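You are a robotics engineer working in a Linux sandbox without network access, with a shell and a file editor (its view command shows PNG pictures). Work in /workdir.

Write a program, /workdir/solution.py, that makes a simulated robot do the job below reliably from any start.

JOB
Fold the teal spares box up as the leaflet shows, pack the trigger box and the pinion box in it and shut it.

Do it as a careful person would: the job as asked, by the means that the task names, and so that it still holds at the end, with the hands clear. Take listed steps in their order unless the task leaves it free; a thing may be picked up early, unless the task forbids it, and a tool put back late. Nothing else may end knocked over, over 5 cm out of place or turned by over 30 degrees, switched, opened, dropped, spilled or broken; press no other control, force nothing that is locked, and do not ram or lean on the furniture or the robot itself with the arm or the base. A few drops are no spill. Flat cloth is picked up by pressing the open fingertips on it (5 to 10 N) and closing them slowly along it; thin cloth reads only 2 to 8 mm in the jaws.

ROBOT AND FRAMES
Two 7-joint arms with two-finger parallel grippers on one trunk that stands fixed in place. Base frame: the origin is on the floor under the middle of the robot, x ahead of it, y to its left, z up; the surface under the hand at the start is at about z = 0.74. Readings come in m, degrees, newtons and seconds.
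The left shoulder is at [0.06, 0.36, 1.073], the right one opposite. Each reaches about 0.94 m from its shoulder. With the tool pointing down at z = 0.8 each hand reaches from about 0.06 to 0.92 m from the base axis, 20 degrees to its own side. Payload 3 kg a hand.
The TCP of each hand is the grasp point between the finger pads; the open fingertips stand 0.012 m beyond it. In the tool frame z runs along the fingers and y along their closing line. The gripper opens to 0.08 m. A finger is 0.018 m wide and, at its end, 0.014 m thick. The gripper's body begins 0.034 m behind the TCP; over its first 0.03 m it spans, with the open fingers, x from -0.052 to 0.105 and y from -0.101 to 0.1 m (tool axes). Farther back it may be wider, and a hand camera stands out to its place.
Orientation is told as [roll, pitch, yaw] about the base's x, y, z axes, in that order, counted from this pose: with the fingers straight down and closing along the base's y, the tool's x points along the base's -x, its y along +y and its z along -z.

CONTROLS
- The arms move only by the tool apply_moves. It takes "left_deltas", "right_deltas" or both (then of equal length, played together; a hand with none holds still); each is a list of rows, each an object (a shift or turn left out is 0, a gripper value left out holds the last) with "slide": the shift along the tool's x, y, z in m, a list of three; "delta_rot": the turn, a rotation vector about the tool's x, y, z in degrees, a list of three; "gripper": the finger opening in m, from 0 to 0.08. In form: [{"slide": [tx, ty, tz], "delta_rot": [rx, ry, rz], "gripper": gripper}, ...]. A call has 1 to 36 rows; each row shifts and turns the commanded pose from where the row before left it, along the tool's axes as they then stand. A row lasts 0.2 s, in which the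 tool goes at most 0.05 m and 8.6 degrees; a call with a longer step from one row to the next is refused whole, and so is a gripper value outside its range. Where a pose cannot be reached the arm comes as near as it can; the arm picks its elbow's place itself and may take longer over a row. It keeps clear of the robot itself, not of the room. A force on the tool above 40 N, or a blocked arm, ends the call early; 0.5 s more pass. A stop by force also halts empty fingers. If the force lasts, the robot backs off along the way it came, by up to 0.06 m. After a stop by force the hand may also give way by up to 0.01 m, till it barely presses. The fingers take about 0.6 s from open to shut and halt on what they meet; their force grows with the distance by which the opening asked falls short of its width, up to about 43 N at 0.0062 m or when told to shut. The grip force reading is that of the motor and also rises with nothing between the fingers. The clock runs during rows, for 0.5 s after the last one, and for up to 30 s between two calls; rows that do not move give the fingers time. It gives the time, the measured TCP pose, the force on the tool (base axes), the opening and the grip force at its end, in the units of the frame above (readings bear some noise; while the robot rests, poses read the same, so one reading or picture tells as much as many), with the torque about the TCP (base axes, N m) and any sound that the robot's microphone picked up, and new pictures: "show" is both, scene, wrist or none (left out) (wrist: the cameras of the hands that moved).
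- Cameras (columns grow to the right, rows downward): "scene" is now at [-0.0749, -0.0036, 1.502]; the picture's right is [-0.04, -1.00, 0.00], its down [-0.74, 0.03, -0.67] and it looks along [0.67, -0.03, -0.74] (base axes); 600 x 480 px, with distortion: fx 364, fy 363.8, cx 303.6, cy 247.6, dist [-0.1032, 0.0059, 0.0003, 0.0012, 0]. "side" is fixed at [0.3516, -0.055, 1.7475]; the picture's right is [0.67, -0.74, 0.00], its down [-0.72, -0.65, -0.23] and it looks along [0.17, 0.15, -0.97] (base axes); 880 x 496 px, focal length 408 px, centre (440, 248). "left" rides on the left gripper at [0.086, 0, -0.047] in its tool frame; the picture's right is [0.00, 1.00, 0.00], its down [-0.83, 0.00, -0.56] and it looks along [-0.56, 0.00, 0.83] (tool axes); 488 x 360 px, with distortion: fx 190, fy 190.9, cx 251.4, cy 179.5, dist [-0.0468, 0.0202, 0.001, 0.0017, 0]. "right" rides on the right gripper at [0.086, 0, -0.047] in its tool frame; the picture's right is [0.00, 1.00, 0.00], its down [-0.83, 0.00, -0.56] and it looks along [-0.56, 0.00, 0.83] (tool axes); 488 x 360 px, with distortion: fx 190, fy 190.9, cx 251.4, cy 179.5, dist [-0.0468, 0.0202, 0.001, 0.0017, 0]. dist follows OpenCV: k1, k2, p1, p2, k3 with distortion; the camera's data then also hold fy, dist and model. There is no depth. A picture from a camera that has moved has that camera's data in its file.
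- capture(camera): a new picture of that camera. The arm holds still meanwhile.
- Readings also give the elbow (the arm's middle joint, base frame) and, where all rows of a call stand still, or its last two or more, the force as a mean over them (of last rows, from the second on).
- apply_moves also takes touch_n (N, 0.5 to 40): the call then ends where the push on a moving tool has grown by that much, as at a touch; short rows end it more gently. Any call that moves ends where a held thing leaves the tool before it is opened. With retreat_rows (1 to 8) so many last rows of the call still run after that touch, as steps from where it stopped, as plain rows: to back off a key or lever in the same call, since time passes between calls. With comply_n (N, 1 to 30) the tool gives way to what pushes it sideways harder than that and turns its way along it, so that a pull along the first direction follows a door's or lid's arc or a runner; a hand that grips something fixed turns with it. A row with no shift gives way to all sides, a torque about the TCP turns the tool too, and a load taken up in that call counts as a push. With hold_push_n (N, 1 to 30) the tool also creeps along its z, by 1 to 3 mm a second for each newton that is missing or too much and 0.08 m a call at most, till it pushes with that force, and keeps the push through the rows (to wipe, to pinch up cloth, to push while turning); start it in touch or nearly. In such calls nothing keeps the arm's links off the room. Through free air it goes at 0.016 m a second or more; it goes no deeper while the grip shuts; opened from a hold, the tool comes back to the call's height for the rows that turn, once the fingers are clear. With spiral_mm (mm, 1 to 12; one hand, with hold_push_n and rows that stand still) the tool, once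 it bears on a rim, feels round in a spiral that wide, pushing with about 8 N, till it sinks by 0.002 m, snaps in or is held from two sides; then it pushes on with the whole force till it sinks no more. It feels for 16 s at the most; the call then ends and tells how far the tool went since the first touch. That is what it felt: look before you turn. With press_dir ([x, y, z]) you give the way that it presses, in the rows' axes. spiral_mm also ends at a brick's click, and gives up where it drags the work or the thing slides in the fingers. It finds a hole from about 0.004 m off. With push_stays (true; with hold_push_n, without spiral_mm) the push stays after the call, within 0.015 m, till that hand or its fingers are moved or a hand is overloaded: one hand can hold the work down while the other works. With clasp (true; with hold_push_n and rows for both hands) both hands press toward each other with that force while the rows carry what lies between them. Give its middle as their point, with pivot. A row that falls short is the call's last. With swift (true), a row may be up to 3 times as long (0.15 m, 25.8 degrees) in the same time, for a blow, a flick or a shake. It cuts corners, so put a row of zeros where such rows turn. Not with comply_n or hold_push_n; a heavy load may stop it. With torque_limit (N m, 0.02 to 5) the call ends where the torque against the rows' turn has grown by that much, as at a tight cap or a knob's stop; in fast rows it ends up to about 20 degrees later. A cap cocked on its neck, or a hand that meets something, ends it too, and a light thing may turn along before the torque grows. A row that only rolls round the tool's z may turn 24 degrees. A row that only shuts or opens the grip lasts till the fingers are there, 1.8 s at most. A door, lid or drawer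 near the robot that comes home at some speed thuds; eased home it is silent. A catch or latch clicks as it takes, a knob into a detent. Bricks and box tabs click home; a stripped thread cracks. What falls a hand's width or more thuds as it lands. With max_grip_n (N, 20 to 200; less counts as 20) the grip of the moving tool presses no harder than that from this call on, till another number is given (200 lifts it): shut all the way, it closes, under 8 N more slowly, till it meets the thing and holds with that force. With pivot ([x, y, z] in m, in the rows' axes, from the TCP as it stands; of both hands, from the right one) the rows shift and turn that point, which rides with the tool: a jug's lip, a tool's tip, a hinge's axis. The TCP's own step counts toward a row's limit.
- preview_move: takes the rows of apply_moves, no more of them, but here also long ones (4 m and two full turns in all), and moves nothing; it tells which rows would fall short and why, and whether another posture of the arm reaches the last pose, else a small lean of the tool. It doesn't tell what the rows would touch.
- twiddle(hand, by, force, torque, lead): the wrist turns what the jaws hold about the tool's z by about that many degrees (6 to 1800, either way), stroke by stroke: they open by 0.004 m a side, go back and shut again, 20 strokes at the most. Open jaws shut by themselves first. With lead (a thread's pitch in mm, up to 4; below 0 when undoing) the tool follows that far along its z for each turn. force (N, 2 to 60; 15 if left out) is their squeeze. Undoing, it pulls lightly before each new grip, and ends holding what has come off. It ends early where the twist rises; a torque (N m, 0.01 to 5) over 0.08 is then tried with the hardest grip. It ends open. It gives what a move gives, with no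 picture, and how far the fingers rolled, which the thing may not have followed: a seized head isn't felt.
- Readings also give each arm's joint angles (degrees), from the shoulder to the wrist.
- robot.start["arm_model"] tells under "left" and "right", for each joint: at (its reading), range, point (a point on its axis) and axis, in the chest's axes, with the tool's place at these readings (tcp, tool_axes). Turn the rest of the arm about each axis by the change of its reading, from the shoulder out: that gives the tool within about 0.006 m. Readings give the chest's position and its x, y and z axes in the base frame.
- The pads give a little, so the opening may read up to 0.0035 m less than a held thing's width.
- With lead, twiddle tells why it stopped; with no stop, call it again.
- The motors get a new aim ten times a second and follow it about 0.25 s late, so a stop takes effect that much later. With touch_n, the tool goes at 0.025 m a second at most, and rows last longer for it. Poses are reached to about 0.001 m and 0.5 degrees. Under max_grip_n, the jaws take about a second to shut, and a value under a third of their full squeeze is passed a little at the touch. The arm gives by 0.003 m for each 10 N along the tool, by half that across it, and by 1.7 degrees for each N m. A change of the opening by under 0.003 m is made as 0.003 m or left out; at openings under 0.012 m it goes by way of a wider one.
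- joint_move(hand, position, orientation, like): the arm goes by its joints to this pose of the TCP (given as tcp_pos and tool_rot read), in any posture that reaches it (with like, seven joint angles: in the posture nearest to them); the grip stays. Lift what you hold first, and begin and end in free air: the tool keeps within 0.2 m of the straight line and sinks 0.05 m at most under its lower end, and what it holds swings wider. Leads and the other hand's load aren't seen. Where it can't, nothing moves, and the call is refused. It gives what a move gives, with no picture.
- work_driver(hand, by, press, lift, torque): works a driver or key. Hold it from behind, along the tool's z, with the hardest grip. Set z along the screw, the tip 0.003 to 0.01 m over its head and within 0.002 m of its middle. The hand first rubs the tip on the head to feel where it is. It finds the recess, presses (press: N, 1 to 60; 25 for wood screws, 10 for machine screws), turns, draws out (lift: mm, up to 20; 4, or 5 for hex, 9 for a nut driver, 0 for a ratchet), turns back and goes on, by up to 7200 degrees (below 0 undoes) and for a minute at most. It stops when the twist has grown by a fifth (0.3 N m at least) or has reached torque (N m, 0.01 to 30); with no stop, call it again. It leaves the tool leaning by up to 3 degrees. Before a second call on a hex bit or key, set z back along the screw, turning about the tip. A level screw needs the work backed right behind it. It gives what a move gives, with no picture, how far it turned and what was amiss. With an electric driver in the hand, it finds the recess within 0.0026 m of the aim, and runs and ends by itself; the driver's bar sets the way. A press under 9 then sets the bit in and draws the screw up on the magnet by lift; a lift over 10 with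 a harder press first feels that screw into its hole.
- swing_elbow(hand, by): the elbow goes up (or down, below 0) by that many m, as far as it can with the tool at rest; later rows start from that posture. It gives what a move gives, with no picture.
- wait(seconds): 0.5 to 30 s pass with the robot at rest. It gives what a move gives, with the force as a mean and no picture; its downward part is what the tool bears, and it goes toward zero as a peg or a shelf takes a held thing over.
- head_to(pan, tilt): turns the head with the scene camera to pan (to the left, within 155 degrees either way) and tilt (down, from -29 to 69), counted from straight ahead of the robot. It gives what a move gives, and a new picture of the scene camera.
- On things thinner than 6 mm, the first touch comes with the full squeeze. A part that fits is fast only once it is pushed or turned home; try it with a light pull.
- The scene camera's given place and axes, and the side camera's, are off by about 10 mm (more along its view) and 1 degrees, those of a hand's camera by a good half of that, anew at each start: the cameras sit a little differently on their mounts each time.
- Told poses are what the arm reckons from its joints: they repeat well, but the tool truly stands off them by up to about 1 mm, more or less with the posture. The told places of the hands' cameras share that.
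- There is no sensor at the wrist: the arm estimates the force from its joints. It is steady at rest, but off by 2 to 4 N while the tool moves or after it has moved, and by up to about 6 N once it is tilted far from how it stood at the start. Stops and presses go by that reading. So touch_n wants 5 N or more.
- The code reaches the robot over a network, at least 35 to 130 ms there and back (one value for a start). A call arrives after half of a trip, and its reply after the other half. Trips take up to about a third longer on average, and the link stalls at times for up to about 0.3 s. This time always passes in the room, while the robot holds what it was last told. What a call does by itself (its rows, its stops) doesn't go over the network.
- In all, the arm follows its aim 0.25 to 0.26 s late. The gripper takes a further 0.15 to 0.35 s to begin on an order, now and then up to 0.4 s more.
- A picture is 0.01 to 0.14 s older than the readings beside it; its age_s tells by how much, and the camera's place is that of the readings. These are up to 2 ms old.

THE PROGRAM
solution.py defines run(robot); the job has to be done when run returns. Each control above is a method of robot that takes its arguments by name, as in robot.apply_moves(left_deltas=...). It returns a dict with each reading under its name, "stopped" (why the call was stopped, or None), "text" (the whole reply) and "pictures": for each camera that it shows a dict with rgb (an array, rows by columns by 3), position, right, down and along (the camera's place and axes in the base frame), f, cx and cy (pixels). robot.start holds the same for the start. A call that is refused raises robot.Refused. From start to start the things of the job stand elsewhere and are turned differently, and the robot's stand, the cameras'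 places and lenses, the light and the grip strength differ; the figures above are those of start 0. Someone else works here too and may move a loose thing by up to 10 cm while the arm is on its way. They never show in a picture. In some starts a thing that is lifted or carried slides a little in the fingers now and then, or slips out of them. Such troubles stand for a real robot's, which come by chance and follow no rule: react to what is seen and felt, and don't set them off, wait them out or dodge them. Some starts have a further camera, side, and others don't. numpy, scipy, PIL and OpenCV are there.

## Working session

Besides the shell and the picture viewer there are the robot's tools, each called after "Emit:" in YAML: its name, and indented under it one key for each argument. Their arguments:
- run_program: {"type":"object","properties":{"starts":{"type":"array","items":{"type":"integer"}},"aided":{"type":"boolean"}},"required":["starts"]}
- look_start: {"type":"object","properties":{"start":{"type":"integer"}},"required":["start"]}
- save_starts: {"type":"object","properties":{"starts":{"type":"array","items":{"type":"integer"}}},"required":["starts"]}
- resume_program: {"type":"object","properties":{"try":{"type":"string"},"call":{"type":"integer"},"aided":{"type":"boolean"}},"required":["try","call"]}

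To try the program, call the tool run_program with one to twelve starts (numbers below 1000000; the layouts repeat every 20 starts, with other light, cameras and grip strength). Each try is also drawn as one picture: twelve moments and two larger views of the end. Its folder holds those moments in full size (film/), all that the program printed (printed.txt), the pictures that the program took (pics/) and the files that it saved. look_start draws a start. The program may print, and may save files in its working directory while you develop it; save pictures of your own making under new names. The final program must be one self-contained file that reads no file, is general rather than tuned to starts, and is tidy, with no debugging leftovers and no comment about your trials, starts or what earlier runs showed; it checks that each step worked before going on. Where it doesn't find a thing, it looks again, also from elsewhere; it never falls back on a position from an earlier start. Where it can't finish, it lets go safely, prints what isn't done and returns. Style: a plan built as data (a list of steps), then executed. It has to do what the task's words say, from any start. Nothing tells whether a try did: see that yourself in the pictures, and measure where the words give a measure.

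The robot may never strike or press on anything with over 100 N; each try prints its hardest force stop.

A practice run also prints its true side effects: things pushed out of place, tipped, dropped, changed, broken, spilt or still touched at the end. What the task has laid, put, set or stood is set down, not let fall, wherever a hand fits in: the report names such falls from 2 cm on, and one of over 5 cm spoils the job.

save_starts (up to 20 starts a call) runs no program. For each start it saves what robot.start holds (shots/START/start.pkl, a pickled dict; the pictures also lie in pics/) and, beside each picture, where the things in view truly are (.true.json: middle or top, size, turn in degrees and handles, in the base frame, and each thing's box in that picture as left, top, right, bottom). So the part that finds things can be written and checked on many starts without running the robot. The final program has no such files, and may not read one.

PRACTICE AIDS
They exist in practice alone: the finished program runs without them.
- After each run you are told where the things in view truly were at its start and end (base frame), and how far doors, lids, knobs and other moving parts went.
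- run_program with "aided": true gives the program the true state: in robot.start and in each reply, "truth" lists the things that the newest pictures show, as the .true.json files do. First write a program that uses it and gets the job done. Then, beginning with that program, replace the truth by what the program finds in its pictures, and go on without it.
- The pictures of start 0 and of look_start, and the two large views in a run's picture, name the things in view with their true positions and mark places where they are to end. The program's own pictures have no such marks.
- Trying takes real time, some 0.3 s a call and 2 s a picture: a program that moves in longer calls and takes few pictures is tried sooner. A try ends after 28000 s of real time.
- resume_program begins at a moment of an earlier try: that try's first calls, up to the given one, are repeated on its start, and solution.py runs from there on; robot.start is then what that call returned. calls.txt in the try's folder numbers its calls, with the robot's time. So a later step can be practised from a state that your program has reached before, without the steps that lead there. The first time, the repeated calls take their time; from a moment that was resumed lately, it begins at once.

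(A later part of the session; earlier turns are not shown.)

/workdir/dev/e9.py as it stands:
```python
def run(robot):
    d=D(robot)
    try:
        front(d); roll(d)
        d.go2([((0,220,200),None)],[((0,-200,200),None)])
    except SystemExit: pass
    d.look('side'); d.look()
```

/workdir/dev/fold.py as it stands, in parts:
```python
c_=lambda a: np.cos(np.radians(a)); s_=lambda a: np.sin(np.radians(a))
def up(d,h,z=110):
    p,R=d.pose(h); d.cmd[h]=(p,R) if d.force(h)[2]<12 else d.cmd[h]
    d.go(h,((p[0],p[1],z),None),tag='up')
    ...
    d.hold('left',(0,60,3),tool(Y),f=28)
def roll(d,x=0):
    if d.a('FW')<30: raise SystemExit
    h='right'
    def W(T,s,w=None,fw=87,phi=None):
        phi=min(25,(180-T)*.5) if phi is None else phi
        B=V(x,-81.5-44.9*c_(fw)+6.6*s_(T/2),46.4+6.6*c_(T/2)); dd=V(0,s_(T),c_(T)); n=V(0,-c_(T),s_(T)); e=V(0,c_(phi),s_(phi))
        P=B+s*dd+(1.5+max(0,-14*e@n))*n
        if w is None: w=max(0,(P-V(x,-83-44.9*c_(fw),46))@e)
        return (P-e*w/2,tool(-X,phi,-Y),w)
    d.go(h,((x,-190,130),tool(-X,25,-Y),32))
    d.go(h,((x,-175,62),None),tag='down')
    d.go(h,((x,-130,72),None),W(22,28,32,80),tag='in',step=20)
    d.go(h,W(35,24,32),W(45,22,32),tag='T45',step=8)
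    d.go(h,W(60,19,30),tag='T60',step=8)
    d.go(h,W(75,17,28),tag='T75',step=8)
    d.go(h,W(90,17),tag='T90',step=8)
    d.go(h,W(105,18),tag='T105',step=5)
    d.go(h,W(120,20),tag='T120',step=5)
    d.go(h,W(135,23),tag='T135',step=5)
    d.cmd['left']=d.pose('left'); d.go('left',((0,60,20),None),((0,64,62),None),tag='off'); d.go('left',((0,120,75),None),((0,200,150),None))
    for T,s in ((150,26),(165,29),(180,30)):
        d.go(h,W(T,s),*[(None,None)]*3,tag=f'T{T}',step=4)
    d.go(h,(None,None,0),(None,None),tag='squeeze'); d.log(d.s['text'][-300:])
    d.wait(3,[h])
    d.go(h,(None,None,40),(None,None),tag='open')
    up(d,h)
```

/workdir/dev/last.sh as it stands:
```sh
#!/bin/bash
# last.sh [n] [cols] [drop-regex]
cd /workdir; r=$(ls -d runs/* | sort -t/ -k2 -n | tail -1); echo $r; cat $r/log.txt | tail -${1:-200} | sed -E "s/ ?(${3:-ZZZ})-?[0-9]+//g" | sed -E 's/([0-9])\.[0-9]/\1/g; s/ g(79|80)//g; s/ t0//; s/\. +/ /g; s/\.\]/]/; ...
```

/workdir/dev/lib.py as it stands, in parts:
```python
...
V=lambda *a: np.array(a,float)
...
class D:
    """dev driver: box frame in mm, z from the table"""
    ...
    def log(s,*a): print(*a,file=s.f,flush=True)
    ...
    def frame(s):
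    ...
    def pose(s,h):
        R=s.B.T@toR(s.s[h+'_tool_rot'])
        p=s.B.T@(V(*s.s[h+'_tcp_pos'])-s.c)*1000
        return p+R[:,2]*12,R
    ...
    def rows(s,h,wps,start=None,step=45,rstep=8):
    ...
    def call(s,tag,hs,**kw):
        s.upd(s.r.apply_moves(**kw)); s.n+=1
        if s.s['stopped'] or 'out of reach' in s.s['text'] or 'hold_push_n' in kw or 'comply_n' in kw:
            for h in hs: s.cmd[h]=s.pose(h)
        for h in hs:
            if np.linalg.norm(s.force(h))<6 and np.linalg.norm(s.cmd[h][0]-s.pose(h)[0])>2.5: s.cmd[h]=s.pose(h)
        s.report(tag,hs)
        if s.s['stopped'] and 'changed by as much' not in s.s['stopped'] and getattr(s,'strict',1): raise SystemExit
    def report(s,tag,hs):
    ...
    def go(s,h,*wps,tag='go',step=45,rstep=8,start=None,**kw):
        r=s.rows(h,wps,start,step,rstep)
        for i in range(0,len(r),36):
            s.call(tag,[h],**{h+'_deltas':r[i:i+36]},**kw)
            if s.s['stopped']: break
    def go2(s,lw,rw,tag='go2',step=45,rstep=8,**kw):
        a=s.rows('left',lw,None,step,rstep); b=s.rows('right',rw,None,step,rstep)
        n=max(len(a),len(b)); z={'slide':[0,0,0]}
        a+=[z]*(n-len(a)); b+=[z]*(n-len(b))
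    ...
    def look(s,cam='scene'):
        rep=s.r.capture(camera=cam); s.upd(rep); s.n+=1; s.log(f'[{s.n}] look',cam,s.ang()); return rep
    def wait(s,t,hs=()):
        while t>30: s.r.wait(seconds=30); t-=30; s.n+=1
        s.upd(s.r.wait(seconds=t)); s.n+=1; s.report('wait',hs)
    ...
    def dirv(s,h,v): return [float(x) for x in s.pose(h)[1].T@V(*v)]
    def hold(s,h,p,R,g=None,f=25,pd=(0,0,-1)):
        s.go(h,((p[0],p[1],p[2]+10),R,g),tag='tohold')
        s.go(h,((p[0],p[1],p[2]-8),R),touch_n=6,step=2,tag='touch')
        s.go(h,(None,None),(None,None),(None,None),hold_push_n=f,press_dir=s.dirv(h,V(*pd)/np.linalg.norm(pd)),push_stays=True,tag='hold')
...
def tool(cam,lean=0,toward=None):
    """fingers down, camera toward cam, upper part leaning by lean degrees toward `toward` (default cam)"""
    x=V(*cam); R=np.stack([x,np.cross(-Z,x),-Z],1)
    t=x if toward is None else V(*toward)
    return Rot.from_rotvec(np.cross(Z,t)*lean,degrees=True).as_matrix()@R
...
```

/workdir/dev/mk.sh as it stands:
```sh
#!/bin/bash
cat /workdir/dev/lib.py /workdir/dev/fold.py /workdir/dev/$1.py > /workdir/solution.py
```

```bash
cd /workdir && dev/last.sh 60 150 'LBE|RBE' | tail -n +10
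```

```text
[9] lift: r (0 -174 35) F(-2 -13 7) b[0 1 1] y10 LS90 RS85 LFE84 RFE84 WT18 IW27
[10] back: r (0 -193 32) F(-1 0 -0) b[0 1 1] y10 LS90 RS85 LFE84 RFE84 WT3 IW8
[11] s2 low: r (0 -194 1) F(0 1 1) b[0 1 1] y10 LS90 RS85 LFE84 RFE84 WT3 IW8
[12] s2a: r (0 -173 26) F(-1 -4 0) b[1 0 1] y10 LS90 RS85 LFE84 RFE84 FW6 WT14 IW22
[13] s2b: r (0 -159 45) F(0 -4 -0) b[1 0 1] y10 LS90 RS85 LFE84 RFE84 FW17 WT17 IW25
[14] s2c: r (0 -133 65) F(0 -1 1) b[1 0 1] y10 LS88 RS85 LFE85 RFE84 FW45 WT13 IW19
[15] s2d: r (0 -106 52) F(-2 -4 1) b[1 0 1] y10 LS87 RS84 LFE88 RFE87 FW72 WT8 IW12
[16] s2e: r (0 -91 52) F(0 -2 1) b[1 0 1] y10 LS87 RS84 LFE89 RFE89 FW88 WT7 IW11
[17] wait: r (0 -91 52) F(0 -2 1) b[1 0 1] y10 LS87 RS84 LFE89 RFE89 FW88 WT7 IW11
[18] back: r (0 -182 129) F(-1 1 1) b[1 0 1] y10 LS87 RS84 LFE85 RFE84 FW49 WT5 IW10
[19] up: l (0 35 98) F(-1 0 0) b[0 1 1] y10 LS87 RS84 LFE85 RFE84 FW49 WT5 IW10
[20] go: l (0 60 100) F(-1 1 0) b[0 1 1] y10 LS87 RS84 LFE85 RFE84 FW49 WT5 IW10
[21] tohold: l (1 60 13) F(-2 0 1) b[0 1 1] y10 LS87 RS84 LFE85 RFE84 FW49 WT5 IW10
[22] touch: l (0 59 3) F(0 0 1) b[0 1 1] y10 LS87 RS84 LFE85 RFE84 FW49 WT5 IW10 TOUCH
[23] hold: l (0 59 2) F(-5 5 28) b[0 1 1] y10 LS87 RS84 LFE85 RFE84 FW49 WT5 IW10
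[24] go: r (0 -190 129) F(-1 0 0) g32 b[1 0 1] y10 LS87 RS84 LFE85 RFE84 FW49 WT5 IW10
[25] down: r (0 -174 61) F(0 0 1) g32 b[1 0 1] y10 LS87 RS84 LFE85 RFE84 FW49 WT5 IW10
[26] in: r (0 -103 75) F(0 -2 0) g32 b[1 0 1] y10 LS86 RS84 LFE89 RFE89 FW86 WT7 IW12
[27] T45: r (1 -85 67) F(0 -2 4) g32 b[1 0 1] y10 LS86 RS84 LFE90 RFE91 FW91 WT17 IW23
[28] T60: r (0 -78 60) F(0 -1 8) g30 b[1 0 1] y10 LS86 RS84 LFE90 RFE92 FW91 WT27 IW27
[29] T75: r (1 -75 54) F(-1 0 9) g28 b[1 -1 1] y10 LS87 RS84 LFE90 RFE92 FW90 WT36 IW29
[30] T90: r (1 -72 51) F(0 1 9) g25 b[1 -1 1] y10 LS87 RS84 LFE91 RFE94 FW90 WT47 IW28
[31] T105: r (1 -71 47) F(-3 -2 14) g24 b[1 -1 1] y10 LS87 RS85 LFE92 RFE95 FW91 WT58 IW28
[32] T120: r (1 -71 43) F(-3 -8 19) g24 b[1 -1 1] y10 LS87 RS86 LFE97 RFE97 FW91 WT68 IW29
[33] T135: r (1 -72 37) F(-6 -10 22) g22 b[1 -1 1] y10 LS87 RS87 LFE94 RFE94 FW91 WT74 IW46
[34] off: l (0 65 51) F(-3 0 1) b[1 3 1] y10 LS90 RS90 LFE93 RFE93 FW91 WT92 IW43
[35] go: l (0 199 150) F(-2 0 -0) b[1 3 1] y10 LS90 RS90 LFE93 RFE93 FW91 WT96 IW40
[36] T150: r (2 -70 28) F(0 0 12) g18 b[1 3 1] y10 LS90 RS90 LFE92 RFE92 FW91 WT98 IW52
[37] T165: r (1 -71 25) F(0 4 15) g17 b[1 2 1] y10 LS90 RS90 LFE90 RFE90 FW90 WT99 IW57
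[38] T180: r (1 -74 26) F(-2 8 20) g17 b[1 -1 1] y10 LS90 RS90 LFE90 RFE90 FW90 WT99 IW57
[39] squeeze: r (1 -74 26) F(-2 8 20) g17 b[1 -1 1] y10 LS90 RS90 LFE90 RFE90 FW90 WT99 IW57
gles: [-4, 49, 43, 110, -50, 40, 59]
right_elbow: [0408, -0249, 1349]
right joints allow a turn about the tool's z of: [120, -280]
chest position: [-0004, -0, 173]
chest axes: [[1, 0, 0004], [0, 1, -0001], [-0004, 0001, 1]]
head pan, tilt: [-4, 50]
[40] wait: r (2 -75 25) F(-2 7 21) g17 b[1 -1 1] y10 LS90 RS90 LFE90 RFE90 FW90 WT98 IW58
[41] open: r (1 -74 27) F(-2 0 2) g39 b[1 -2 1] y10 LS90 RS90 LFE89 RFE89 FW87 WT88 IW46
[42] up: r (0 -77 98) F(-1 0 1) g39 b[0 -1 1] y10 LS90 RS88 LFE87 RFE86 FW52 WT58 IW33
[43] go2: l (0 219 201) F(-1 0 1) r (0 -199 199) F(-1 0 -0) g39 b[0 -1 1] y10 LFE87 RFE86 FW52 WT58 IW33
[44] look side b[0 -1 1] y10 LFE87 RFE86 FW52 WT58 IW33
[45] look scene b[0 -1 1] y10 LFE87 RFE86 FW52 WT58 IW33
```

```bash
cd /workdir; python3 - <<'E'
s=open('/workdir/dev/fold.py').read()
i=s.index('def roll(d')
new='''def roll(d,x=0):
    if d.a('FW')<30: raise SystemExit
    h='right'
    def W(T,s,w=None,fw=90,phi=25):
        a=T*.58
        B=V(x,-81.5-44.9*c_(fw)+6.6*s_(a),46.4+6.6*c_(a)); dd=V(0,s_(T),c_(T)); n=V(0,-c_(T),s_(T)); e=V(0,c_(phi),s_(phi))
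        P=B+s*dd+(1.5+max(0,-14*e@n))*n
        if w is None: w=(P[1]+84.5)/c_(phi)
        return (P-e*w/2,tool(-X,phi,-Y),w)
    d.go(h,((x,-190,130),tool(-X,25,-Y),40))
    d.go(h,((x,-178,60),None),tag='down')
    d.go(h,((x,-134,70),None),W(22,26,40,82),tag='in',step=20)
    d.go(h,W(35,25,40),W(45,25,40),tag='T45',step=8)
    d.go(h,W(60,25,40),W(75,25.5,40),tag='T75',step=8)
    d.go(h,W(90,26),tag='T90',step=8)
    d.cmd['left']=d.pose('left'); d.go('left',((0,60,20),None),((0,64,58),tool(Y,8)),((0,120,75),None),((0,200,150),None),tag='off')
    d.go(h,W(105,27,phi=18),tag='T105',step=5)
    d.go(h,W(120,27.5,phi=10),tag='T120',step=5)
    d.go(h,W(135,28,phi=3),tag='T135',step=5)
    d.go(h,W(147,28,phi=0),tag='T147',step=5)
    p,R=d.pose(h); w=d.s[h+'_opening']*1000
    d.go(h,((p[0],p[1]-3,p[2]),None,w-6),(None,None),(None,None),tag='sq1')
    d.go(h,((p[0],p[1]-6,p[2]),None,0),(None,None),(None,None),(None,None),tag='squeeze'); d.log([l for l in d.s['text'].split('\\n') if 'oun' in l or 'lick' in l],d.s[h+'_gripper_force'])
    d.wait(3,[h])
    d.go(h,(None,None,40),(None,None),tag='open')
    up(d,h)
'''
open('/workdir/dev/fold.py','w').write(s[:i]+new)
E
sed -i 's/front(d); roll(d)/d.look(); d.frame(); roll(d)/' dev/e9.py; dev/mk.sh e9
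```

```text
(no output)
```

Emit:
resume_program:
  try: "038_start14"
  call: 91
  aided: true

```text
start 14: the program ran to its end; ended at 236 s after 20 calls; force stops 0; side effects: none; picture: runs/039_start14/film.png
truly, at the start (base frame, m): teal spares box middle [0.518, 0.091, 0.741], turned 9.0 degrees; trigger box middle [0.633, -0.313, 0.754], turned -109.0 degrees; teal spares box inside top [0.518, 0.093, 0.743], turned 9.0 degrees; pinion box middle [0.617, -0.157, 0.756], turned -104.0 degrees; teal spares box back wall middle [0.502, 0.194, 0.741], turned to -0.0 degrees (shut 90.0, open 0.0); teal spares box left side middle [0.406, 0.073, 0.741], turned to 0.0 degrees (shut 90.0, open 0.0); teal spares box left back ear middle [0.389, 0.175, 0.741], turned to 0.0 degrees (shut 90.0, open 0.0); teal spares box right side middle [0.631, 0.109, 0.741], turned to 0.0 degrees (shut 90.0, open 0.0); teal spares box right back ear middle [0.614, 0.212, 0.741], turned to 0.0 degrees (shut 90.0, open 0.0); teal spares box lid middle [0.486, 0.292, 0.741], turned to 0.0 degrees (shut 90.0, open 0.0); teal spares box front wall middle [0.535, -0.012, 0.741], turned to -0.0 degrees (shut 90.0, open 0.0); teal spares box wall top middle [0.539, -0.037, 0.741], turned to -0.0 degrees (shut 90.0, open 0.0); teal spares box left lid wing middle [0.382, 0.278, 0.741], turned to 0.0 degrees (shut 90.0, open 0.0); teal spares box left front ear middle [0.423, -0.033, 0.741], turned to -0.0 degrees (shut 90.0, open 0.0); teal spares box right lid wing middle [0.588, 0.311, 0.741], turned to 0.0 degrees (shut 90.0, open 0.0); teal spares box right front ear middle [0.648, 0.004, 0.741], turned to -0.0 degrees (shut 90.0, open 0.0)
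truly, at the end (base frame, m): teal spares box middle [0.519, 0.091, 0.742], turned 10.0 degrees; trigger box middle [0.633, -0.313, 0.754], turned -109.0 degrees; teal spares box inside top [0.519, 0.092, 0.743], turned 10.0 degrees; pinion box middle [0.617, -0.157, 0.756], turned -104.0 degrees; teal spares box inner wall middle [0.534, 0.002, 0.798], turned to 31.5 degrees (shut 90.0, open 0.0); teal spares box wall top middle [0.537, -0.016, 0.78], turned to 56.7 degrees (shut 90.0, open 0.0); teal spares box lid middle [0.485, 0.291, 0.741], turned to 0.0 degrees (shut 90.0, open 0.0); teal spares box front wall middle [0.535, -0.003, 0.759], turned to 52.1 degrees (shut 90.0, open 0.0); teal spares box lid flap middle [0.47, 0.384, 0.742], turned to 0.0 degrees (shut 90.0, open 0.0); teal spares box right front ear middle [0.595, 0.022, 0.765], turned to 86.0 degrees (shut 90.0, open 0.0); teal spares box left front ear middle [0.47, 0.002, 0.764], turned to 87.3 degrees (shut 90.0, open 0.0); teal spares box left lid wing middle [0.382, 0.277, 0.741], turned to 0.0 degrees (shut 90.0, open 0.0); teal spares box right lid wing middle [0.588, 0.311, 0.741], turned to 0.0 degrees (shut 90.0, open 0.0); teal spares box back wall middle [0.502, 0.194, 0.742], turned to -0.0 degrees (shut 90.0, open 0.0); teal spares box right back ear middle [0.571, 0.183, 0.765], turned to 81.3 degrees (shut 90.0, open 0.0); teal spares box left back ear middle [0.44, 0.159, 0.764], turned to 85.6 degrees (shut 90.0, open 0.0)
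truly, parts that move: teal spares box back wall turns from 90 (shut) to 0 (open) degrees: -0 at the start, -0 to 0.2 on the way, -0 at the end; teal spares box left side turns from 90 (shut) to 0 (open) degrees: 0 at the start, 0 to 90.5 on the way, 89.9 at the end; teal spares box left back ear turns from 90 (shut) to 0 (open) degrees: 0 at the start, 0 to 85.8 on the way, 85.6 at the end; teal spares box right side turns from 90 (shut) to 0 (open) degrees: 0 at the start, 0 to 90.5 on the way, 88.4 at the end; teal spares box right back ear turns from 90 (shut) to 0 (open) degrees: 0 at the start, 0 to 81.6 on the way, 81.3 at the end; teal spares box lid turns from 90 (shut) to 0 (open) degrees: 0 at the start, -0.2 to 0 on the way, 0 at the end; teal spares box front wall turns from 90 (shut) to 0 (open) degrees: -0 at the start, -0.1 to 90.9 on the way, 52.1 at the end; teal spares box wall top turns from 90 (shut) to 0 (open) degrees: -0 at the start, -0 to 98.4 on the way, 56.7 at the end
```

```bash
cd /workdir && dev/last.sh 60 170 'LBE|RBE' | tail -n +4
```

```text
[3] down: r (0 -178 59) F(0 0 0) g40 b[1 0 1] y10 LS87 RS84 LFE85 RFE84 FW49 WT5 IW10
[4] in: r (0 -105 72) F(0 -1 2) g39 b[1 0 1] y10 LS86 RS84 LFE89 RFE89 FW88 WT8 IW12
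[5] T45: r (0 -85 65) F(0 -3 1) g39 b[1 0 1] y10 LS86 RS84 LFE93 RFE92 FW91 WT19 IW24
[6] T75: r (1 -72 51) F(0 -4 3) g39 b[1 0 1] y10 LS86 RS84 LFE96 RFE94 FW91 WT45 IW25
[7] T90: r (1 -67 45) F(2 0 6) g36 b[1 0 1] y10 LS86 RS84 LFE94 RFE96 FW91 WT59 IW25
[8] off: l (0 201 140) F(-2 0 0) b[1 0 1] y10 LS86 RS85 LFE94 RFE97 FW91 WT63 IW22
[9] T105: r (1 -66 39) F(0 -1 6) g36 b[0 0 1] y10 LS87 RS87 LFE95 RFE96 FW91 WT75 IW24
[10] T120: r (1 -67 34) F(-1 -1 5) g34 b[0 0 1] y10 LS89 RS89 LFE94 RFE94 FW90 WT89 IW24
[11] T135: r (0 -68 30) F(0 1 6) g31 b[0 -1 1] y9 LS90 RS90 LFE92 RFE93 FW91 WT98 IW26
[12] T147: r (1 -70 27) F(-1 2 7) g27 b[0 -1 1] y9 LS90 RS90 LFE91 RFE91 FW91 WT98 IW38
[13] sq1: r (1 -72 26) F(-1 2 2) g23 b[0 -1 2] y10 LS90 RS90 LFE90 RFE90 FW90 WT98 IW46
[14] squeeze: r (1 -75 27) F(-1 0 4) g17 b[0 -1 2] y10 LS90 RS90 LFE90 RFE90 FW90 WT97 IW58
[] 23
[15] wait: r (1 -75 27) F(-1 0 4) g17 b[0 -1 1] y10 LS90 RS90 LFE90 RFE90 FW90 WT97 IW59
[16] open: r (1 -75 27) F(-1 0 4) g40 b[0 -1 1] y10 LS90 RS90 LFE90 RFE90 FW87 WT90 IW44
[17] up: r (1 -76 108) F(0 0 -0) g40 b[0 -1 2] y10 LS90 RS88 LFE87 RFE86 FW52 WT57 IW32
[18] go2: l (0 219 200) F(-1 0 0) r (0 -199 199) F(0 2 0) g40 b[0 -1 2] y10 LFE87 RFE86 FW52 WT57 IW32
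[19] look side b[0 -1 2] y10 LFE87 RFE86 FW52 WT57 IW32
[20] look scene b[0 -1 2] y10 LFE87 RFE86 FW52 WT57 IW32
```

```bash
cd /workdir; python3 - <<'E'
s=open('/workdir/dev/fold.py').read()
s=s.replace("a=T*.58","a=np.clip(T-24,T*.45,97)")
s=s.replace("W(60,25,40),W(75,25.5,40),tag='T75'","W(60,26,44),W(75,31,48),tag='T75'")
s=s.replace("W(90,26)","W(88,37)").replace("W(105,27,phi=18)","W(105,38,phi=16)").replace("W(120,27.5,phi=10)","W(120,38,phi=8)").replace("W(135,28,phi=3)","W(135,38,phi=2)").replace("W(147,28,phi=0)","W(150,38,phi=0)")
s=s.replace("((p[0],p[1]-6,p[2]),None,0)","((p[0],p[1]-9,p[2]),None,0)")
open('/workdir/dev/fold.py','w').write(s)
E
dev/mk.sh e9
```

```text
(no output)
```

Emit:
resume_program:
  try: "038_start14"
  call: 91
  aided: true

```text
start 14: the program ran to its end; ended at 225 s after 14 calls; force stops 0; side effects: spares box front is still touched; spares box inner is still touched; picture: runs/040_start14/film.png
truly, at the start (base frame, m): teal spares box middle [0.518, 0.091, 0.741], turned 9.0 degrees; trigger box middle [0.633, -0.313, 0.754], turned -109.0 degrees; teal spares box inside top [0.518, 0.093, 0.743], turned 9.0 degrees; pinion box middle [0.617, -0.157, 0.756], turned -104.0 degrees; teal spares box back wall middle [0.502, 0.194, 0.741], turned to -0.0 degrees (shut 90.0, open 0.0); teal spares box left side middle [0.406, 0.073, 0.741], turned to 0.0 degrees (shut 90.0, open 0.0); teal spares box left back ear middle [0.389, 0.175, 0.741], turned to 0.0 degrees (shut 90.0, open 0.0); teal spares box right side middle [0.631, 0.109, 0.741], turned to 0.0 degrees (shut 90.0, open 0.0); teal spares box right back ear middle [0.614, 0.212, 0.741], turned to 0.0 degrees (shut 90.0, open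 0.0); teal spares box lid middle [0.486, 0.292, 0.741], turned to 0.0 degrees (shut 90.0, open 0.0); teal spares box front wall middle [0.535, -0.012, 0.741], turned to -0.0 degrees (shut 90.0, open 0.0); teal spares box wall top middle [0.539, -0.037, 0.741], turned to -0.0 degrees (shut 90.0, open 0.0); teal spares box left lid wing middle [0.382, 0.278, 0.741], turned to 0.0 degrees (shut 90.0, open 0.0); teal spares box left front ear middle [0.423, -0.033, 0.741], turned to -0.0 degrees (shut 90.0, open 0.0); teal spares box right lid wing middle [0.588, 0.311, 0.741], turned to 0.0 degrees (shut 90.0, open 0.0); teal spares box right front ear middle [0.648, 0.004, 0.741], turned to -0.0 degrees (shut 90.0, open 0.0)
truly, at the end (base frame, m): teal spares box middle [0.518, 0.091, 0.741], turned 9.0 degrees; trigger box middle [0.633, -0.313, 0.754], turned -109.0 degrees; teal spares box inside top [0.518, 0.093, 0.743], turned 9.0 degrees; pinion box middle [0.617, -0.157, 0.756], turned -104.0 degrees; teal spares box inner wall middle [0.529, 0.03, 0.767], turned to 48.1 degrees (shut 90.0, open 0.0); teal spares box front wall middle [0.532, 0.011, 0.764], turned to 90.2 degrees (shut 90.0, open 0.0); teal spares box wall top middle [0.531, 0.015, 0.786], turned to 97.7 degrees (shut 90.0, open 0.0); teal spares box right front ear middle [0.593, 0.025, 0.764], turned to 90.2 degrees (shut 90.0, open 0.0); teal spares box left front ear middle [0.469, 0.004, 0.764], turned to 90.2 degrees (shut 90.0, open 0.0); teal spares box right side middle [0.609, 0.106, 0.764], turned to 90.4 degrees (shut 90.0, open 0.0); teal spares box left side middle [0.428, 0.077, 0.764], turned to 90.4 degrees (shut 90.0, open 0.0); teal spares box lid middle [0.485, 0.292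, 0.741], turned to -0.0 degrees (shut 90.0, open 0.0); teal spares box left back ear middle [0.44, 0.16, 0.764], turned to 85.6 degrees (shut 90.0, open 0.0); teal spares box right back ear middle [0.57, 0.183, 0.764], turned to 81.4 degrees (shut 90.0, open 0.0); teal spares box back wall middle [0.501, 0.194, 0.741], turned to 0.0 degrees (shut 90.0, open 0.0); teal spares box lid flap middle [0.47, 0.385, 0.742], turned to 0.0 degrees (shut 90.0, open 0.0)
truly, parts that move: teal spares box back wall turns from 90 (shut) to 0 (open) degrees: -0 at the start, -0 to 0.2 on the way, 0 at the end; teal spares box left side turns from 90 (shut) to 0 (open) degrees: 0 at the start, 0 to 90.4 on the way, 90.4 at the end; teal spares box left back ear turns from 90 (shut) to 0 (open) degrees: 0 at the start, 0 to 85.8 on the way, 85.6 at the end; teal spares box right side turns from 90 (shut) to 0 (open) degrees: 0 at the start, 0 to 90.4 on the way, 90.4 at the end; teal spares box right back ear turns from 90 (shut) to 0 (open) degrees: 0 at the start, 0 to 81.6 on the way, 81.4 at the end; teal spares box lid turns from 90 (shut) to 0 (open) degrees: 0 at the start, -0.2 to 0 on the way, -0 at the end; teal spares box front wall turns from 90 (shut) to 0 (open) degrees: -0 at the start, -0 to 90.9 on the way, 90.2 at the end; teal spares box wall top turns from 90 (shut) to 0 (open) degrees: -0 at the start, -0 to 98 on the way, 97.7 at the end
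```

```bash
cd /workdir && dev/last.sh 60 170 'LBE|RBE' | tail -n +6
```

```text
[5] T45: r (0 -85 66) F(0 -3 1) g39 b[1 0 1] y10 LS86 RS84 LFE92 RFE92 FW91 WT19 IW24
[6] T75: r (1 -69 51) F(0 -3 2) g48 b[1 0 1] y10 LS86 RS84 LFE96 RFE94 FW91 WT47 IW24
[7] T90: r (1 -61 42) F(1 0 4) g51 b[1 0 1] y10 LS86 RS85 LFE96 RFE96 FW91 WT62 IW23
[8] off: l (0 200 141) F(-1 0 0) b[0 0 1] y10 LS86 RS85 LFE94 RFE96 FW90 WT64 IW22
[9] T105: r (1 -60 33) F(0 2 4) g48 b[0 0 1] y10 LS88 RS88 LFE95 RFE95 FW90 WT79 IW25
[10] T120: r (1 -62 25) F(-1 0 4) g44 b[-1 -1 1] y10 LS90 RS90 LFE93 RFE93 FW90 WT95 IW24
[11] T135: r (1 -65 20) F(-1 0 5) g37 b[0 -1 1] y9 LS90 RS90 LFE92 RFE92 FW90 WT98 IW34
[12] T147: r (1 -68 15) F(-1 0 2) g30 b[-1 -1 1] y9 LS90 RS90 LFE90 RFE90 FW90 WT98 IW48 STOP row 2 (right hand): the held thing left the tool; the commanded pose is now 
[13] look side b[-1 -1 1] y9 LS90 RS90 LFE90 RFE90 FW90 WT98 IW48
[14] look scene b[-1 -1 1] y9 LS90 RS90 LFE90 RFE90 FW90 WT98 IW48
```

```bash
cd /workdir && python3 - <<'E'
s=open('/workdir/dev/lib.py').read()
s=s.replace("if s.s['stopped'] and 'changed by as much' not in s.s['stopped'] and getattr","if s.s['stopped'] and 'changed by as much' not in s.s['stopped'] and 'left the tool' not in s.s['stopped'] and getattr")
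s=s.replace("""            if s.s['stopped']: break
    def go2""","""            if s.s['stopped']: break
        if s.s['stopped'] and 'left the tool' in s.s['stopped']:
            w=wps[-1]; s.go(h,(end[0],end[1],next((w[2] for w in wps[::-1] if len(w)>2),None)),tag=tag+'+',step=step,**kw)
    def go2""").replace("        r=s.rows(h,wps,start,step,rstep)\n","        r=s.rows(h,wps,start,step,rstep); end=s.cmd[h]\n")
open('/workdir/dev/lib.py','w').write(s)
E
dev/mk.sh e9
```

```text
(no output)
```

Emit:
resume_program:
  try: "038_start14"
  call: 91
  aided: true

```text
start 14: the program ran to its end; ended at 238 s after 21 calls; force stops 0; side effects: none; picture: runs/041_start14/film.png
truly, at the start (base frame, m): teal spares box middle [0.518, 0.091, 0.741], turned 9.0 degrees; trigger box middle [0.633, -0.313, 0.754], turned -109.0 degrees; teal spares box inside top [0.518, 0.093, 0.743], turned 9.0 degrees; pinion box middle [0.617, -0.157, 0.756], turned -104.0 degrees; teal spares box back wall middle [0.502, 0.194, 0.741], turned to -0.0 degrees (shut 90.0, open 0.0); teal spares box left side middle [0.406, 0.073, 0.741], turned to 0.0 degrees (shut 90.0, open 0.0); teal spares box left back ear middle [0.389, 0.175, 0.741], turned to 0.0 degrees (shut 90.0, open 0.0); teal spares box right side middle [0.631, 0.109, 0.741], turned to 0.0 degrees (shut 90.0, open 0.0); teal spares box right back ear middle [0.614, 0.212, 0.741], turned to 0.0 degrees (shut 90.0, open 0.0); teal spares box lid middle [0.486, 0.292, 0.741], turned to 0.0 degrees (shut 90.0, open 0.0); teal spares box front wall middle [0.535, -0.012, 0.741], turned to -0.0 degrees (shut 90.0, open 0.0); teal spares box wall top middle [0.539, -0.037, 0.741],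 turned to -0.0 degrees (shut 90.0, open 0.0); teal spares box left lid wing middle [0.382, 0.278, 0.741], turned to 0.0 degrees (shut 90.0, open 0.0); teal spares box left front ear middle [0.423, -0.033, 0.741], turned to -0.0 degrees (shut 90.0, open 0.0); teal spares box right lid wing middle [0.588, 0.311, 0.741], turned to 0.0 degrees (shut 90.0, open 0.0); teal spares box right front ear middle [0.648, 0.004, 0.741], turned to -0.0 degrees (shut 90.0, open 0.0)
truly, at the end (base frame, m): teal spares box middle [0.519, 0.086, 0.742], turned 9.0 degrees; trigger box middle [0.633, -0.313, 0.754], turned -109.0 degrees; teal spares box inside top [0.519, 0.087, 0.743], turned 9.0 degrees; pinion box middle [0.617, -0.157, 0.756], turned -104.0 degrees; teal spares box inner wall middle [0.533, -0.002, 0.796], turned to 38.0 degrees (shut 90.0, open 0.0); teal spares box wall top middle [0.536, -0.021, 0.78], turned to 56.4 degrees (shut 90.0, open 0.0); teal spares box lid middle [0.486, 0.286, 0.741], turned to 0.0 degrees (shut 90.0, open 0.0); teal spares box front wall middle [0.534, -0.009, 0.759], turned to 52.0 degrees (shut 90.0, open 0.0); teal spares box lid flap middle [0.471, 0.38, 0.742], turned to 0.2 degrees (shut 90.0, open 0.0); teal spares box right front ear middle [0.595, 0.017, 0.765], turned to 86.0 degrees (shut 90.0, open 0.0); teal spares box left front ear middle [0.47, -0.003, 0.764], turned to 87.2 degrees (shut 90.0, open 0.0); teal spares box left lid wing middle [0.383, 0.273, 0.742], turned to 0.0 degrees (shut 90.0, open 0.0); teal spares box right lid wing middle [0.589, 0.306, 0.742], turned to 0.0 degrees (shut 90.0, open 0.0); teal spares box back wall middle [0.502, 0.189, 0.742], turned to -0.0 degrees (shut 90.0, open 0.0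); teal spares box right back ear middle [0.572, 0.177, 0.765], turned to 81.2 degrees (shut 90.0, open 0.0); teal spares box left back ear middle [0.441, 0.154, 0.764], turned to 85.4 degrees (shut 90.0, open 0.0)
truly, parts that move: teal spares box back wall turns from 90 (shut) to 0 (open) degrees: -0 at the start, -0 to 0.2 on the way, -0 at the end; teal spares box left side turns from 90 (shut) to 0 (open) degrees: 0 at the start, 0 to 90.4 on the way, 89.9 at the end; teal spares box left back ear turns from 90 (shut) to 0 (open) degrees: 0 at the start, 0 to 85.8 on the way, 85.4 at the end; teal spares box right side turns from 90 (shut) to 0 (open) degrees: 0 at the start, 0 to 90.4 on the way, 88.4 at the end; teal spares box right back ear turns from 90 (shut) to 0 (open) degrees: 0 at the start, 0 to 81.6 on the way, 81.2 at the end; teal spares box lid turns from 90 (shut) to 0 (open) degrees: 0 at the start, -0.2 to 0 on the way, 0 at the end; teal spares box front wall turns from 90 (shut) to 0 (open) degrees: -0 at the start, -0 to 90.9 on the way, 52 at the end; teal spares box wall top turns from 90 (shut) to 0 (open) degrees: -0 at the start, -0 to 98 on the way, 56.4 at the end
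```

```bash
cd /workdir && dev/last.sh 60 170 'LBE|RBE' | tail -n +13
```

```text
[12] T147: r (1 -68 15) F(-1 0 2) g30 b[-1 -1 1] y9 LS90 RS90 LFE90 RFE90 FW90 WT98 IW48 STOP row 2 (right hand): the held thing left the tool; the commanded pose is now 
[13] T147+: r (1 -68 15) F(-1 0 5) g29 b[-1 -1 1] y9 LS90 RS90 LFE90 RFE90 FW90 WT98 IW48
[14] sq1: r (0 -71 15) F(-1 0 0) g25 b[-1 -1 1] y9 LS90 RS90 LFE90 RFE90 FW90 WT98 IW55
[15] squeeze: r (0 -77 16) F(0 0 1) g20 b[-1 -4 1] y9 LS90 RS90 LFE90 RFE90 FW89 WT92 IW68
[] 22
[16] wait: r (0 -77 16) F(0 0 2) g20 b[-1 -4 1] y9 LS90 RS90 LFE90 RFE90 FW89 WT90 IW71
[17] open: r (0 -77 15) F(0 2 0) g40 b[-1 -7 1] y9 LS90 RS90 LFE90 RFE90 FW87 WT86 IW58
[18] up: r (0 -78 109) F(0 1 0) g40 b[0 -6 2] y9 LS90 RS88 LFE87 RFE86 FW52 WT56 IW38
[19] go2: l (0 220 199) F(-1 0 0) r (0 -201 198) F(0 3 0) g40 b[0 -6 2] y9 LFE87 RFE86 FW52 WT56 IW38
[20] look side b[0 -6 2] y9 LFE87 RFE86 FW52 WT56 IW38
[21] look scene b[0 -6 2] y9 LFE87 RFE86 FW52 WT56 IW38
```

```bash
cd /workdir; python3 - <<'E'
s=open('/workdir/dev/fold.py').read()
s=s.replace("((0,120,75),None),((0,200,150),None),tag='off')","((0,108,62),tool(Y)),tag='off')")
s=s.replace("    p,R=d.pose(h); w=d.s[h+'_opening']*1000\n","    d.hold('left',(0,108,3),tool(Y),f=30); d.both=1\n    p,R=d.pose(h); w=d.s[h+'_opening']*1000\n")
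s=s.replace("((p[0],p[1]-9,p[2]),None,0)","((p[0],p[1]-7,p[2]),None,0)")
s=s.replace("    d.wait(3,[h])\n    d.go(h,(None,None,40),(None,None),tag='open')\n    up(d,h)","""    for f in (15,24,30):
        d.go(h,*[(None,None)]*8,hold_push_n=f,press_dir=d.dirv(h,(0,-1,0)),tag=f'push {f}'); d.log([l for l in d.s['text'].split('\\n') if 'oun' in l or 'lick' in l],d.s[h+'_gripper_force'])
    p,R=d.pose(h); d.cmd[h]=(p,R)
    up(d,'left',60)
    d.go(h,(None,None,40),(None,None),tag='open')
    up(d,h)""")
open('/workdir/dev/fold.py','w').write(s)
E
dev/mk.sh e9
```

```text
(no output)
```

Emit:
resume_program:
  try: "038_start14"
  call: 91
  aided: true

```text
start 14: the program ran to its end; ended at 245 s after 26 calls; force stops 0; side effects: none; picture: runs/042_start14/film.png
truly, at the start (base frame, m): teal spares box middle [0.518, 0.091, 0.741], turned 9.0 degrees; trigger box middle [0.633, -0.313, 0.754], turned -109.0 degrees; teal spares box inside top [0.518, 0.093, 0.743], turned 9.0 degrees; pinion box middle [0.617, -0.157, 0.756], turned -104.0 degrees; teal spares box back wall middle [0.502, 0.194, 0.741], turned to -0.0 degrees (shut 90.0, open 0.0); teal spares box left side middle [0.406, 0.073, 0.741], turned to 0.0 degrees (shut 90.0, open 0.0); teal spares box left back ear middle [0.389, 0.175, 0.741], turned to 0.0 degrees (shut 90.0, open 0.0); teal spares box right side middle [0.631, 0.109, 0.741], turned to 0.0 degrees (shut 90.0, open 0.0); teal spares box right back ear middle [0.614, 0.212, 0.741], turned to 0.0 degrees (shut 90.0, open 0.0); teal spares box lid middle [0.486, 0.292, 0.741], turned to 0.0 degrees (shut 90.0, open 0.0); teal spares box front wall middle [0.535, -0.012, 0.741], turned to -0.0 degrees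 (shut 90.0, open 0.0); teal spares box wall top middle [0.539, -0.037, 0.741], turned to -0.0 degrees (shut 90.0, open 0.0); teal spares box left lid wing middle [0.382, 0.278, 0.741], turned to 0.0 degrees (shut 90.0, open 0.0); teal spares box left front ear middle [0.423, -0.033, 0.741], turned to -0.0 degrees (shut 90.0, open 0.0); teal spares box right lid wing middle [0.588, 0.311, 0.741], turned to 0.0 degrees (shut 90.0, open 0.0); teal spares box right front ear middle [0.648, 0.004, 0.741], turned to -0.0 degrees (shut 90.0, open 0.0)
truly, at the end (base frame, m): teal spares box middle [0.525, 0.066, 0.742], turned 9.0 degrees; trigger box middle [0.633, -0.313, 0.754], turned -109.0 degrees; teal spares box inside top [0.525, 0.067, 0.743], turned 9.0 degrees; pinion box middle [0.617, -0.157, 0.756], turned -104.0 degrees; teal spares box wall top middle [0.538, -0.012, 0.787], turned to 76.0 degrees (shut 90.0, open 0.0); teal spares box front wall middle [0.538, -0.015, 0.764], turned to 89.6 degrees (shut 90.0, open 0.0); teal spares box inner wall middle [0.537, -0.008, 0.766], turned to 102.8 degrees (shut 90.0, open 0.0); teal spares box lid middle [0.492, 0.266, 0.741], turned to 0.1 degrees (shut 90.0, open 0.0); teal spares box lid flap middle [0.477, 0.359, 0.742], turned to 0.0 degrees (shut 90.0, open 0.0); teal spares box left front ear middle [0.476, -0.022, 0.764], turned to 89.6 degrees (shut 90.0, open 0.0); teal spares box right front ear middle [0.6, -0.002, 0.764], turned to 89.6 degrees (shut 90.0, open 0.0); teal spares box left lid wing middle [0.389, 0.252, 0.742], turned to 0.0 degrees (shut 90.0, open 0.0); teal spares box right lid wing middle [0.595, 0.286, 0.742], turned to 0.0 degrees (shut 90.0, open 0.0); teal spares box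 back wall middle [0.508, 0.168, 0.742], turned to -0.1 degrees (shut 90.0, open 0.0); teal spares box left back ear middle [0.447, 0.134, 0.764], turned to 85.5 degrees (shut 90.0, open 0.0); teal spares box right back ear middle [0.577, 0.157, 0.764], turned to 81.3 degrees (shut 90.0, open 0.0)
truly, parts that move: teal spares box back wall turns from 90 (shut) to 0 (open) degrees: -0 at the start, -0.2 to 0.2 on the way, -0.1 at the end; teal spares box left side turns from 90 (shut) to 0 (open) degrees: 0 at the start, 0 to 90.5 on the way, 90.4 at the end; teal spares box left back ear turns from 90 (shut) to 0 (open) degrees: 0 at the start, 0 to 85.8 on the way, 85.5 at the end; teal spares box right side turns from 90 (shut) to 0 (open) degrees: 0 at the start, 0 to 90.5 on the way, 90.1 at the end; teal spares box right back ear turns from 90 (shut) to 0 (open) degrees: 0 at the start, 0 to 81.6 on the way, 81.3 at the end; teal spares box lid turns from 90 (shut) to 0 (open) degrees: 0 at the start, -0.2 to 0.6 on the way, 0.1 at the end; teal spares box front wall turns from 90 (shut) to 0 (open) degrees: -0 at the start, -0 to 90.9 on the way, 89.6 at the end; teal spares box wall top turns from 90 (shut) to 0 (open) degrees: -0 at the start, -0 to 98.3 on the way, 76 at the end
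```

```bash
cd /workdir && dev/last.sh 60 190 'LBE|RBE|LFE|RFE|LS|RS' | tail -n +13
```

```text
[12] T147: r (1 -68 14) F(-2 1 4) g30 b[0 -1 1] y9 FW90 WT97 IW50
[13] tohold: l (0 108 13) F(0 0 0) b[-1 -1 1] y9 FW90 WT97 IW50
[14] touch: l (0 108 3) F(-1 0 1) b[0 -1 1] y9 FW90 WT97 IW50 TOUCH
[15] hold: l (0 108 2) F(-5 8 29) b[0 -1 1] y9 FW90 WT97 IW50
[16] sq1: l (0 108 2) F(-5 8 29) r (0 -71 14) F(-2 0 1) g25 b[0 -1 2] y9 FW90 WT97 IW56
[17] squeeze: l (1 107 3) F(-3 5 28) r (1 -75 15) F(-3 2 2) g20 b[0 -2 2] y10 FW89 WT91 IW69
[] 23
[18] push 15: l (1 105 3) F(-2 0 29) r (0 -82 16) F(0 15 2) g9 b[0 -4 1] y9 FW90 WT71 IW109 LID0
[] 22
[19] push 24: l (1 101 2) F(0 -8 29) r (0 -87 16) F(0 22 1) g9 b[-1 -8 1] y9 FW90 WT71 IW109 LID1
[] 22
[20] push 30: l (0 97 3) F(0 -17 28) r (0 -90 16) F(-2 28 0) g9 b[-1 -12 1] y9 FW90 WT72 IW108 LID1
[] 23
[21] up: l (0 97 47) F(-2 0 0) r (3 -104 16) F(0 0 7) g9 b[2 -26 2] y9 FW90 WT73 IW108
[22] open: l (0 96 47) F(-2 0 0) r (2 -105 16) F(-1 1 0) g40 b[2 -27 2] y9 FW90 WT76 IW103
[23] up: l (0 96 47) F(-2 0 1) r (0 -103 108) F(0 0 1) g40 b[2 -27 2] y9 FW90 WT76 IW103
[24] go2: l (0 218 199) F(-2 0 0) r (0 -200 200) F(0 0 0) g40 b[2 -27 2] y9 FW90 WT76 IW103
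[25] look side b[2 -27 2] y9 FW90 WT76 IW103
[26] look scene b[2 -27 2] y9 FW90 WT76 IW103
```

```bash
cd /workdir; cat > dev/e11.py <<'E'
def run(robot):
    d=D(robot)
    snd=lambda: d.log([l for l in d.s['text'].split('\n') if not l.startswith(('left','right','chest','head','time','truth'))],[k for k in d.s if not k.startswith(('left','right'))])
    try:
        d.look(); d.frame()
        d.go('right',((0,-78,80),tool(-Y),80))
        d.go('right',((0,-78,40),None),touch_n=6,step=2,tag='touch'); snd()
        for f in (10,20,30):
            d.go('right',*[(None,None)]*8,hold_push_n=f,tag=f'push {f}'); snd()
        up(d,'right')
        d.go('right',((0,-10,90),tool(Y*0+X*0-Y),80),show='wrist')
    except SystemExit: pass
    d.look('side'); d.look()
E
dev/mk.sh e11
```

```text
(no output)
```

Emit:
resume_program:
  try: "042_start14"
  call: 115
  aided: true

```text
start 14: the program ran to its end; ended at 262 s after 10 calls; force stops 0; side effects: none; picture: runs/043_start14/film.png
truly, at the start (base frame, m): teal spares box middle [0.518, 0.091, 0.741], turned 9.0 degrees; trigger box middle [0.633, -0.313, 0.754], turned -109.0 degrees; teal spares box inside top [0.518, 0.093, 0.743], turned 9.0 degrees; pinion box middle [0.617, -0.157, 0.756], turned -104.0 degrees; teal spares box back wall middle [0.502, 0.194, 0.741], turned to -0.0 degrees (shut 90.0, open 0.0); teal spares box left side middle [0.406, 0.073, 0.741], turned to 0.0 degrees (shut 90.0, open 0.0); teal spares box left back ear middle [0.389, 0.175, 0.741], turned to 0.0 degrees (shut 90.0, open 0.0); teal spares box right side middle [0.631, 0.109, 0.741], turned to 0.0 degrees (shut 90.0, open 0.0); teal spares box right back ear middle [0.614, 0.212, 0.741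], turned to 0.0 degrees (shut 90.0, open 0.0); teal spares box lid middle [0.486, 0.292, 0.741], turned to 0.0 degrees (shut 90.0, open 0.0); teal spares box front wall middle [0.535, -0.012, 0.741], turned to -0.0 degrees (shut 90.0, open 0.0); teal spares box wall top middle [0.539, -0.037, 0.741], turned to -0.0 degrees (shut 90.0, open 0.0); teal spares box left lid wing middle [0.382, 0.278, 0.741], turned to 0.0 degrees (shut 90.0, open 0.0); teal spares box left front ear middle [0.423, -0.033, 0.741], turned to -0.0 degrees (shut 90.0, open 0.0); teal spares box right lid wing middle [0.588, 0.311, 0.741], turned to 0.0 degrees (shut 90.0, open 0.0); teal spares box right front ear middle [0.648, 0.004, 0.741], turned to -0.0 degrees (shut 90.0, open 0.0)
truly, at the end (base frame, m): teal spares box middle [0.525, 0.066, 0.742], turned 9.0 degrees; trigger box middle [0.633, -0.313, 0.754], turned -109.0 degrees; teal spares box inside top [0.525, 0.067, 0.743], turned 9.0 degrees; pinion box middle [0.617, -0.157, 0.756], turned -104.0 degrees; teal spares box wall top middle [0.538, -0.012, 0.786], turned to 90.7 degrees (shut 90.0, open 0.0); teal spares box inner wall middle [0.538, -0.008, 0.764], turned to 88.4 degrees (shut 90.0, open 0.0); teal spares box front wall middle [0.539, -0.015, 0.764], turned to 89.3 degrees (shut 90.0, open 0.0); teal spares box left side middle [0.435, 0.051, 0.764], turned to 90.4 degrees (shut 90.0, open 0.0); teal spares box right side middle [0.616, 0.08, 0.764], turned to 90.1 degrees (shut 90.0, open 0.0); teal spares box left front ear middle [0.476, -0.022, 0.764], turned to 89.6 degrees (shut 90.0, open 0.0); teal spares box right front ear middle [0.6, -0.002, 0.764], turned to 89.6 degrees (shut 90.0, open 0.0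); teal spares box left back ear middle [0.447, 0.134, 0.764], turned to 85.5 degrees (shut 90.0, open 0.0); teal spares box right back ear middle [0.578, 0.157, 0.764], turned to 81.3 degrees (shut 90.0, open 0.0); teal spares box back wall middle [0.509, 0.169, 0.742], turned to -0.0 degrees (shut 90.0, open 0.0); teal spares box lid middle [0.493, 0.266, 0.741], turned to 0.0 degrees (shut 90.0, open 0.0); teal spares box lid flap middle [0.477, 0.36, 0.742], turned to 0.0 degrees (shut 90.0, open 0.0)
truly, parts that move: teal spares box back wall turns from 90 (shut) to 0 (open) degrees: -0 at the start, -0.2 to 0.2 on the way, -0 at the end; teal spares box left side turns from 90 (shut) to 0 (open) degrees: 0 at the start, 0 to 90.5 on the way, 90.4 at the end; teal spares box left back ear turns from 90 (shut) to 0 (open) degrees: 0 at the start, 0 to 85.8 on the way, 85.5 at the end; teal spares box right side turns from 90 (shut) to 0 (open) degrees: 0 at the start, 0 to 90.5 on the way, 90.1 at the end; teal spares box right back ear turns from 90 (shut) to 0 (open) degrees: 0 at the start, 0 to 81.6 on the way, 81.3 at the end; teal spares box lid turns from 90 (shut) to 0 (open) degrees: 0 at the start, -0.2 to 0.6 on the way, 0 at the end; teal spares box front wall turns from 90 (shut) to 0 (open) degrees: -0 at the start, -0 to 90.9 on the way, 89.3 at the end; teal spares box wall top turns from 90 (shut) to 0 (open) degrees: -0 at the start, -0 to 98.3 on the way, 90.7 at the end
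```

```bash
cd /workdir && dev/last.sh 60 190 'LBE|RBE|LFE|RFE|LS|RS'; grep -il click runs/04*/*.txt
```

```text
runs/043_start14
[1] look scene b[0 0 2] y9 FW90 WT76 IW103
[2] go: r (0 -77 80) F(0 0 1) b[0 0 2] y9 FW90 WT76 IW103
[3] touch: r (0 -78 49) F(-2 1 1) b[0 0 2] y9 FW89 WT81 IW98 TOUCH
['heard: click, click', "stopped in row 18 (right hand): the force on the tool changed by as much as was asked; the commanded pose now lies on the row's line, as far along as the tool got"] 
[4] push 10: r (0 -78 48) F(-3 0 8) b[0 0 2] y9 FW90 WT82 IW98
[] ['stopped', 'text', 'time', 'chest position', 'chest axes', 'head pan, tilt', 'truth', 'pictures']
[5] push 20: r (0 -77 48) F(-6 -1 19) b[0 0 1] y9 FW91 WT88 IW91
[] ['stopped', 'text', 'time', 'chest position', 'chest axes', 'head pan, tilt', 'truth', 'pictures']
[6] push 30: r (0 -76 47) F(-7 -1 28) b[0 0 1] y9 FW91 WT91 IW88
[] ['stopped', 'text', 'time', 'chest position', 'chest axes', 'head pan, tilt', 'truth', 'pictures']
[7] up: r (0 -78 97) F(-2 1 0) b[0 0 2] y9 FW89 WT91 IW88
[8] go: r (0 -10 89) F(0 1 1) b[0 0 2] y9 FW89 WT91 IW88
[9] look side b[0 0 2] y9 FW89 WT91 IW88
[10] look scene b[0 0 2] y9 FW89 WT91 IW88
runs/043_start14/log.txt
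```

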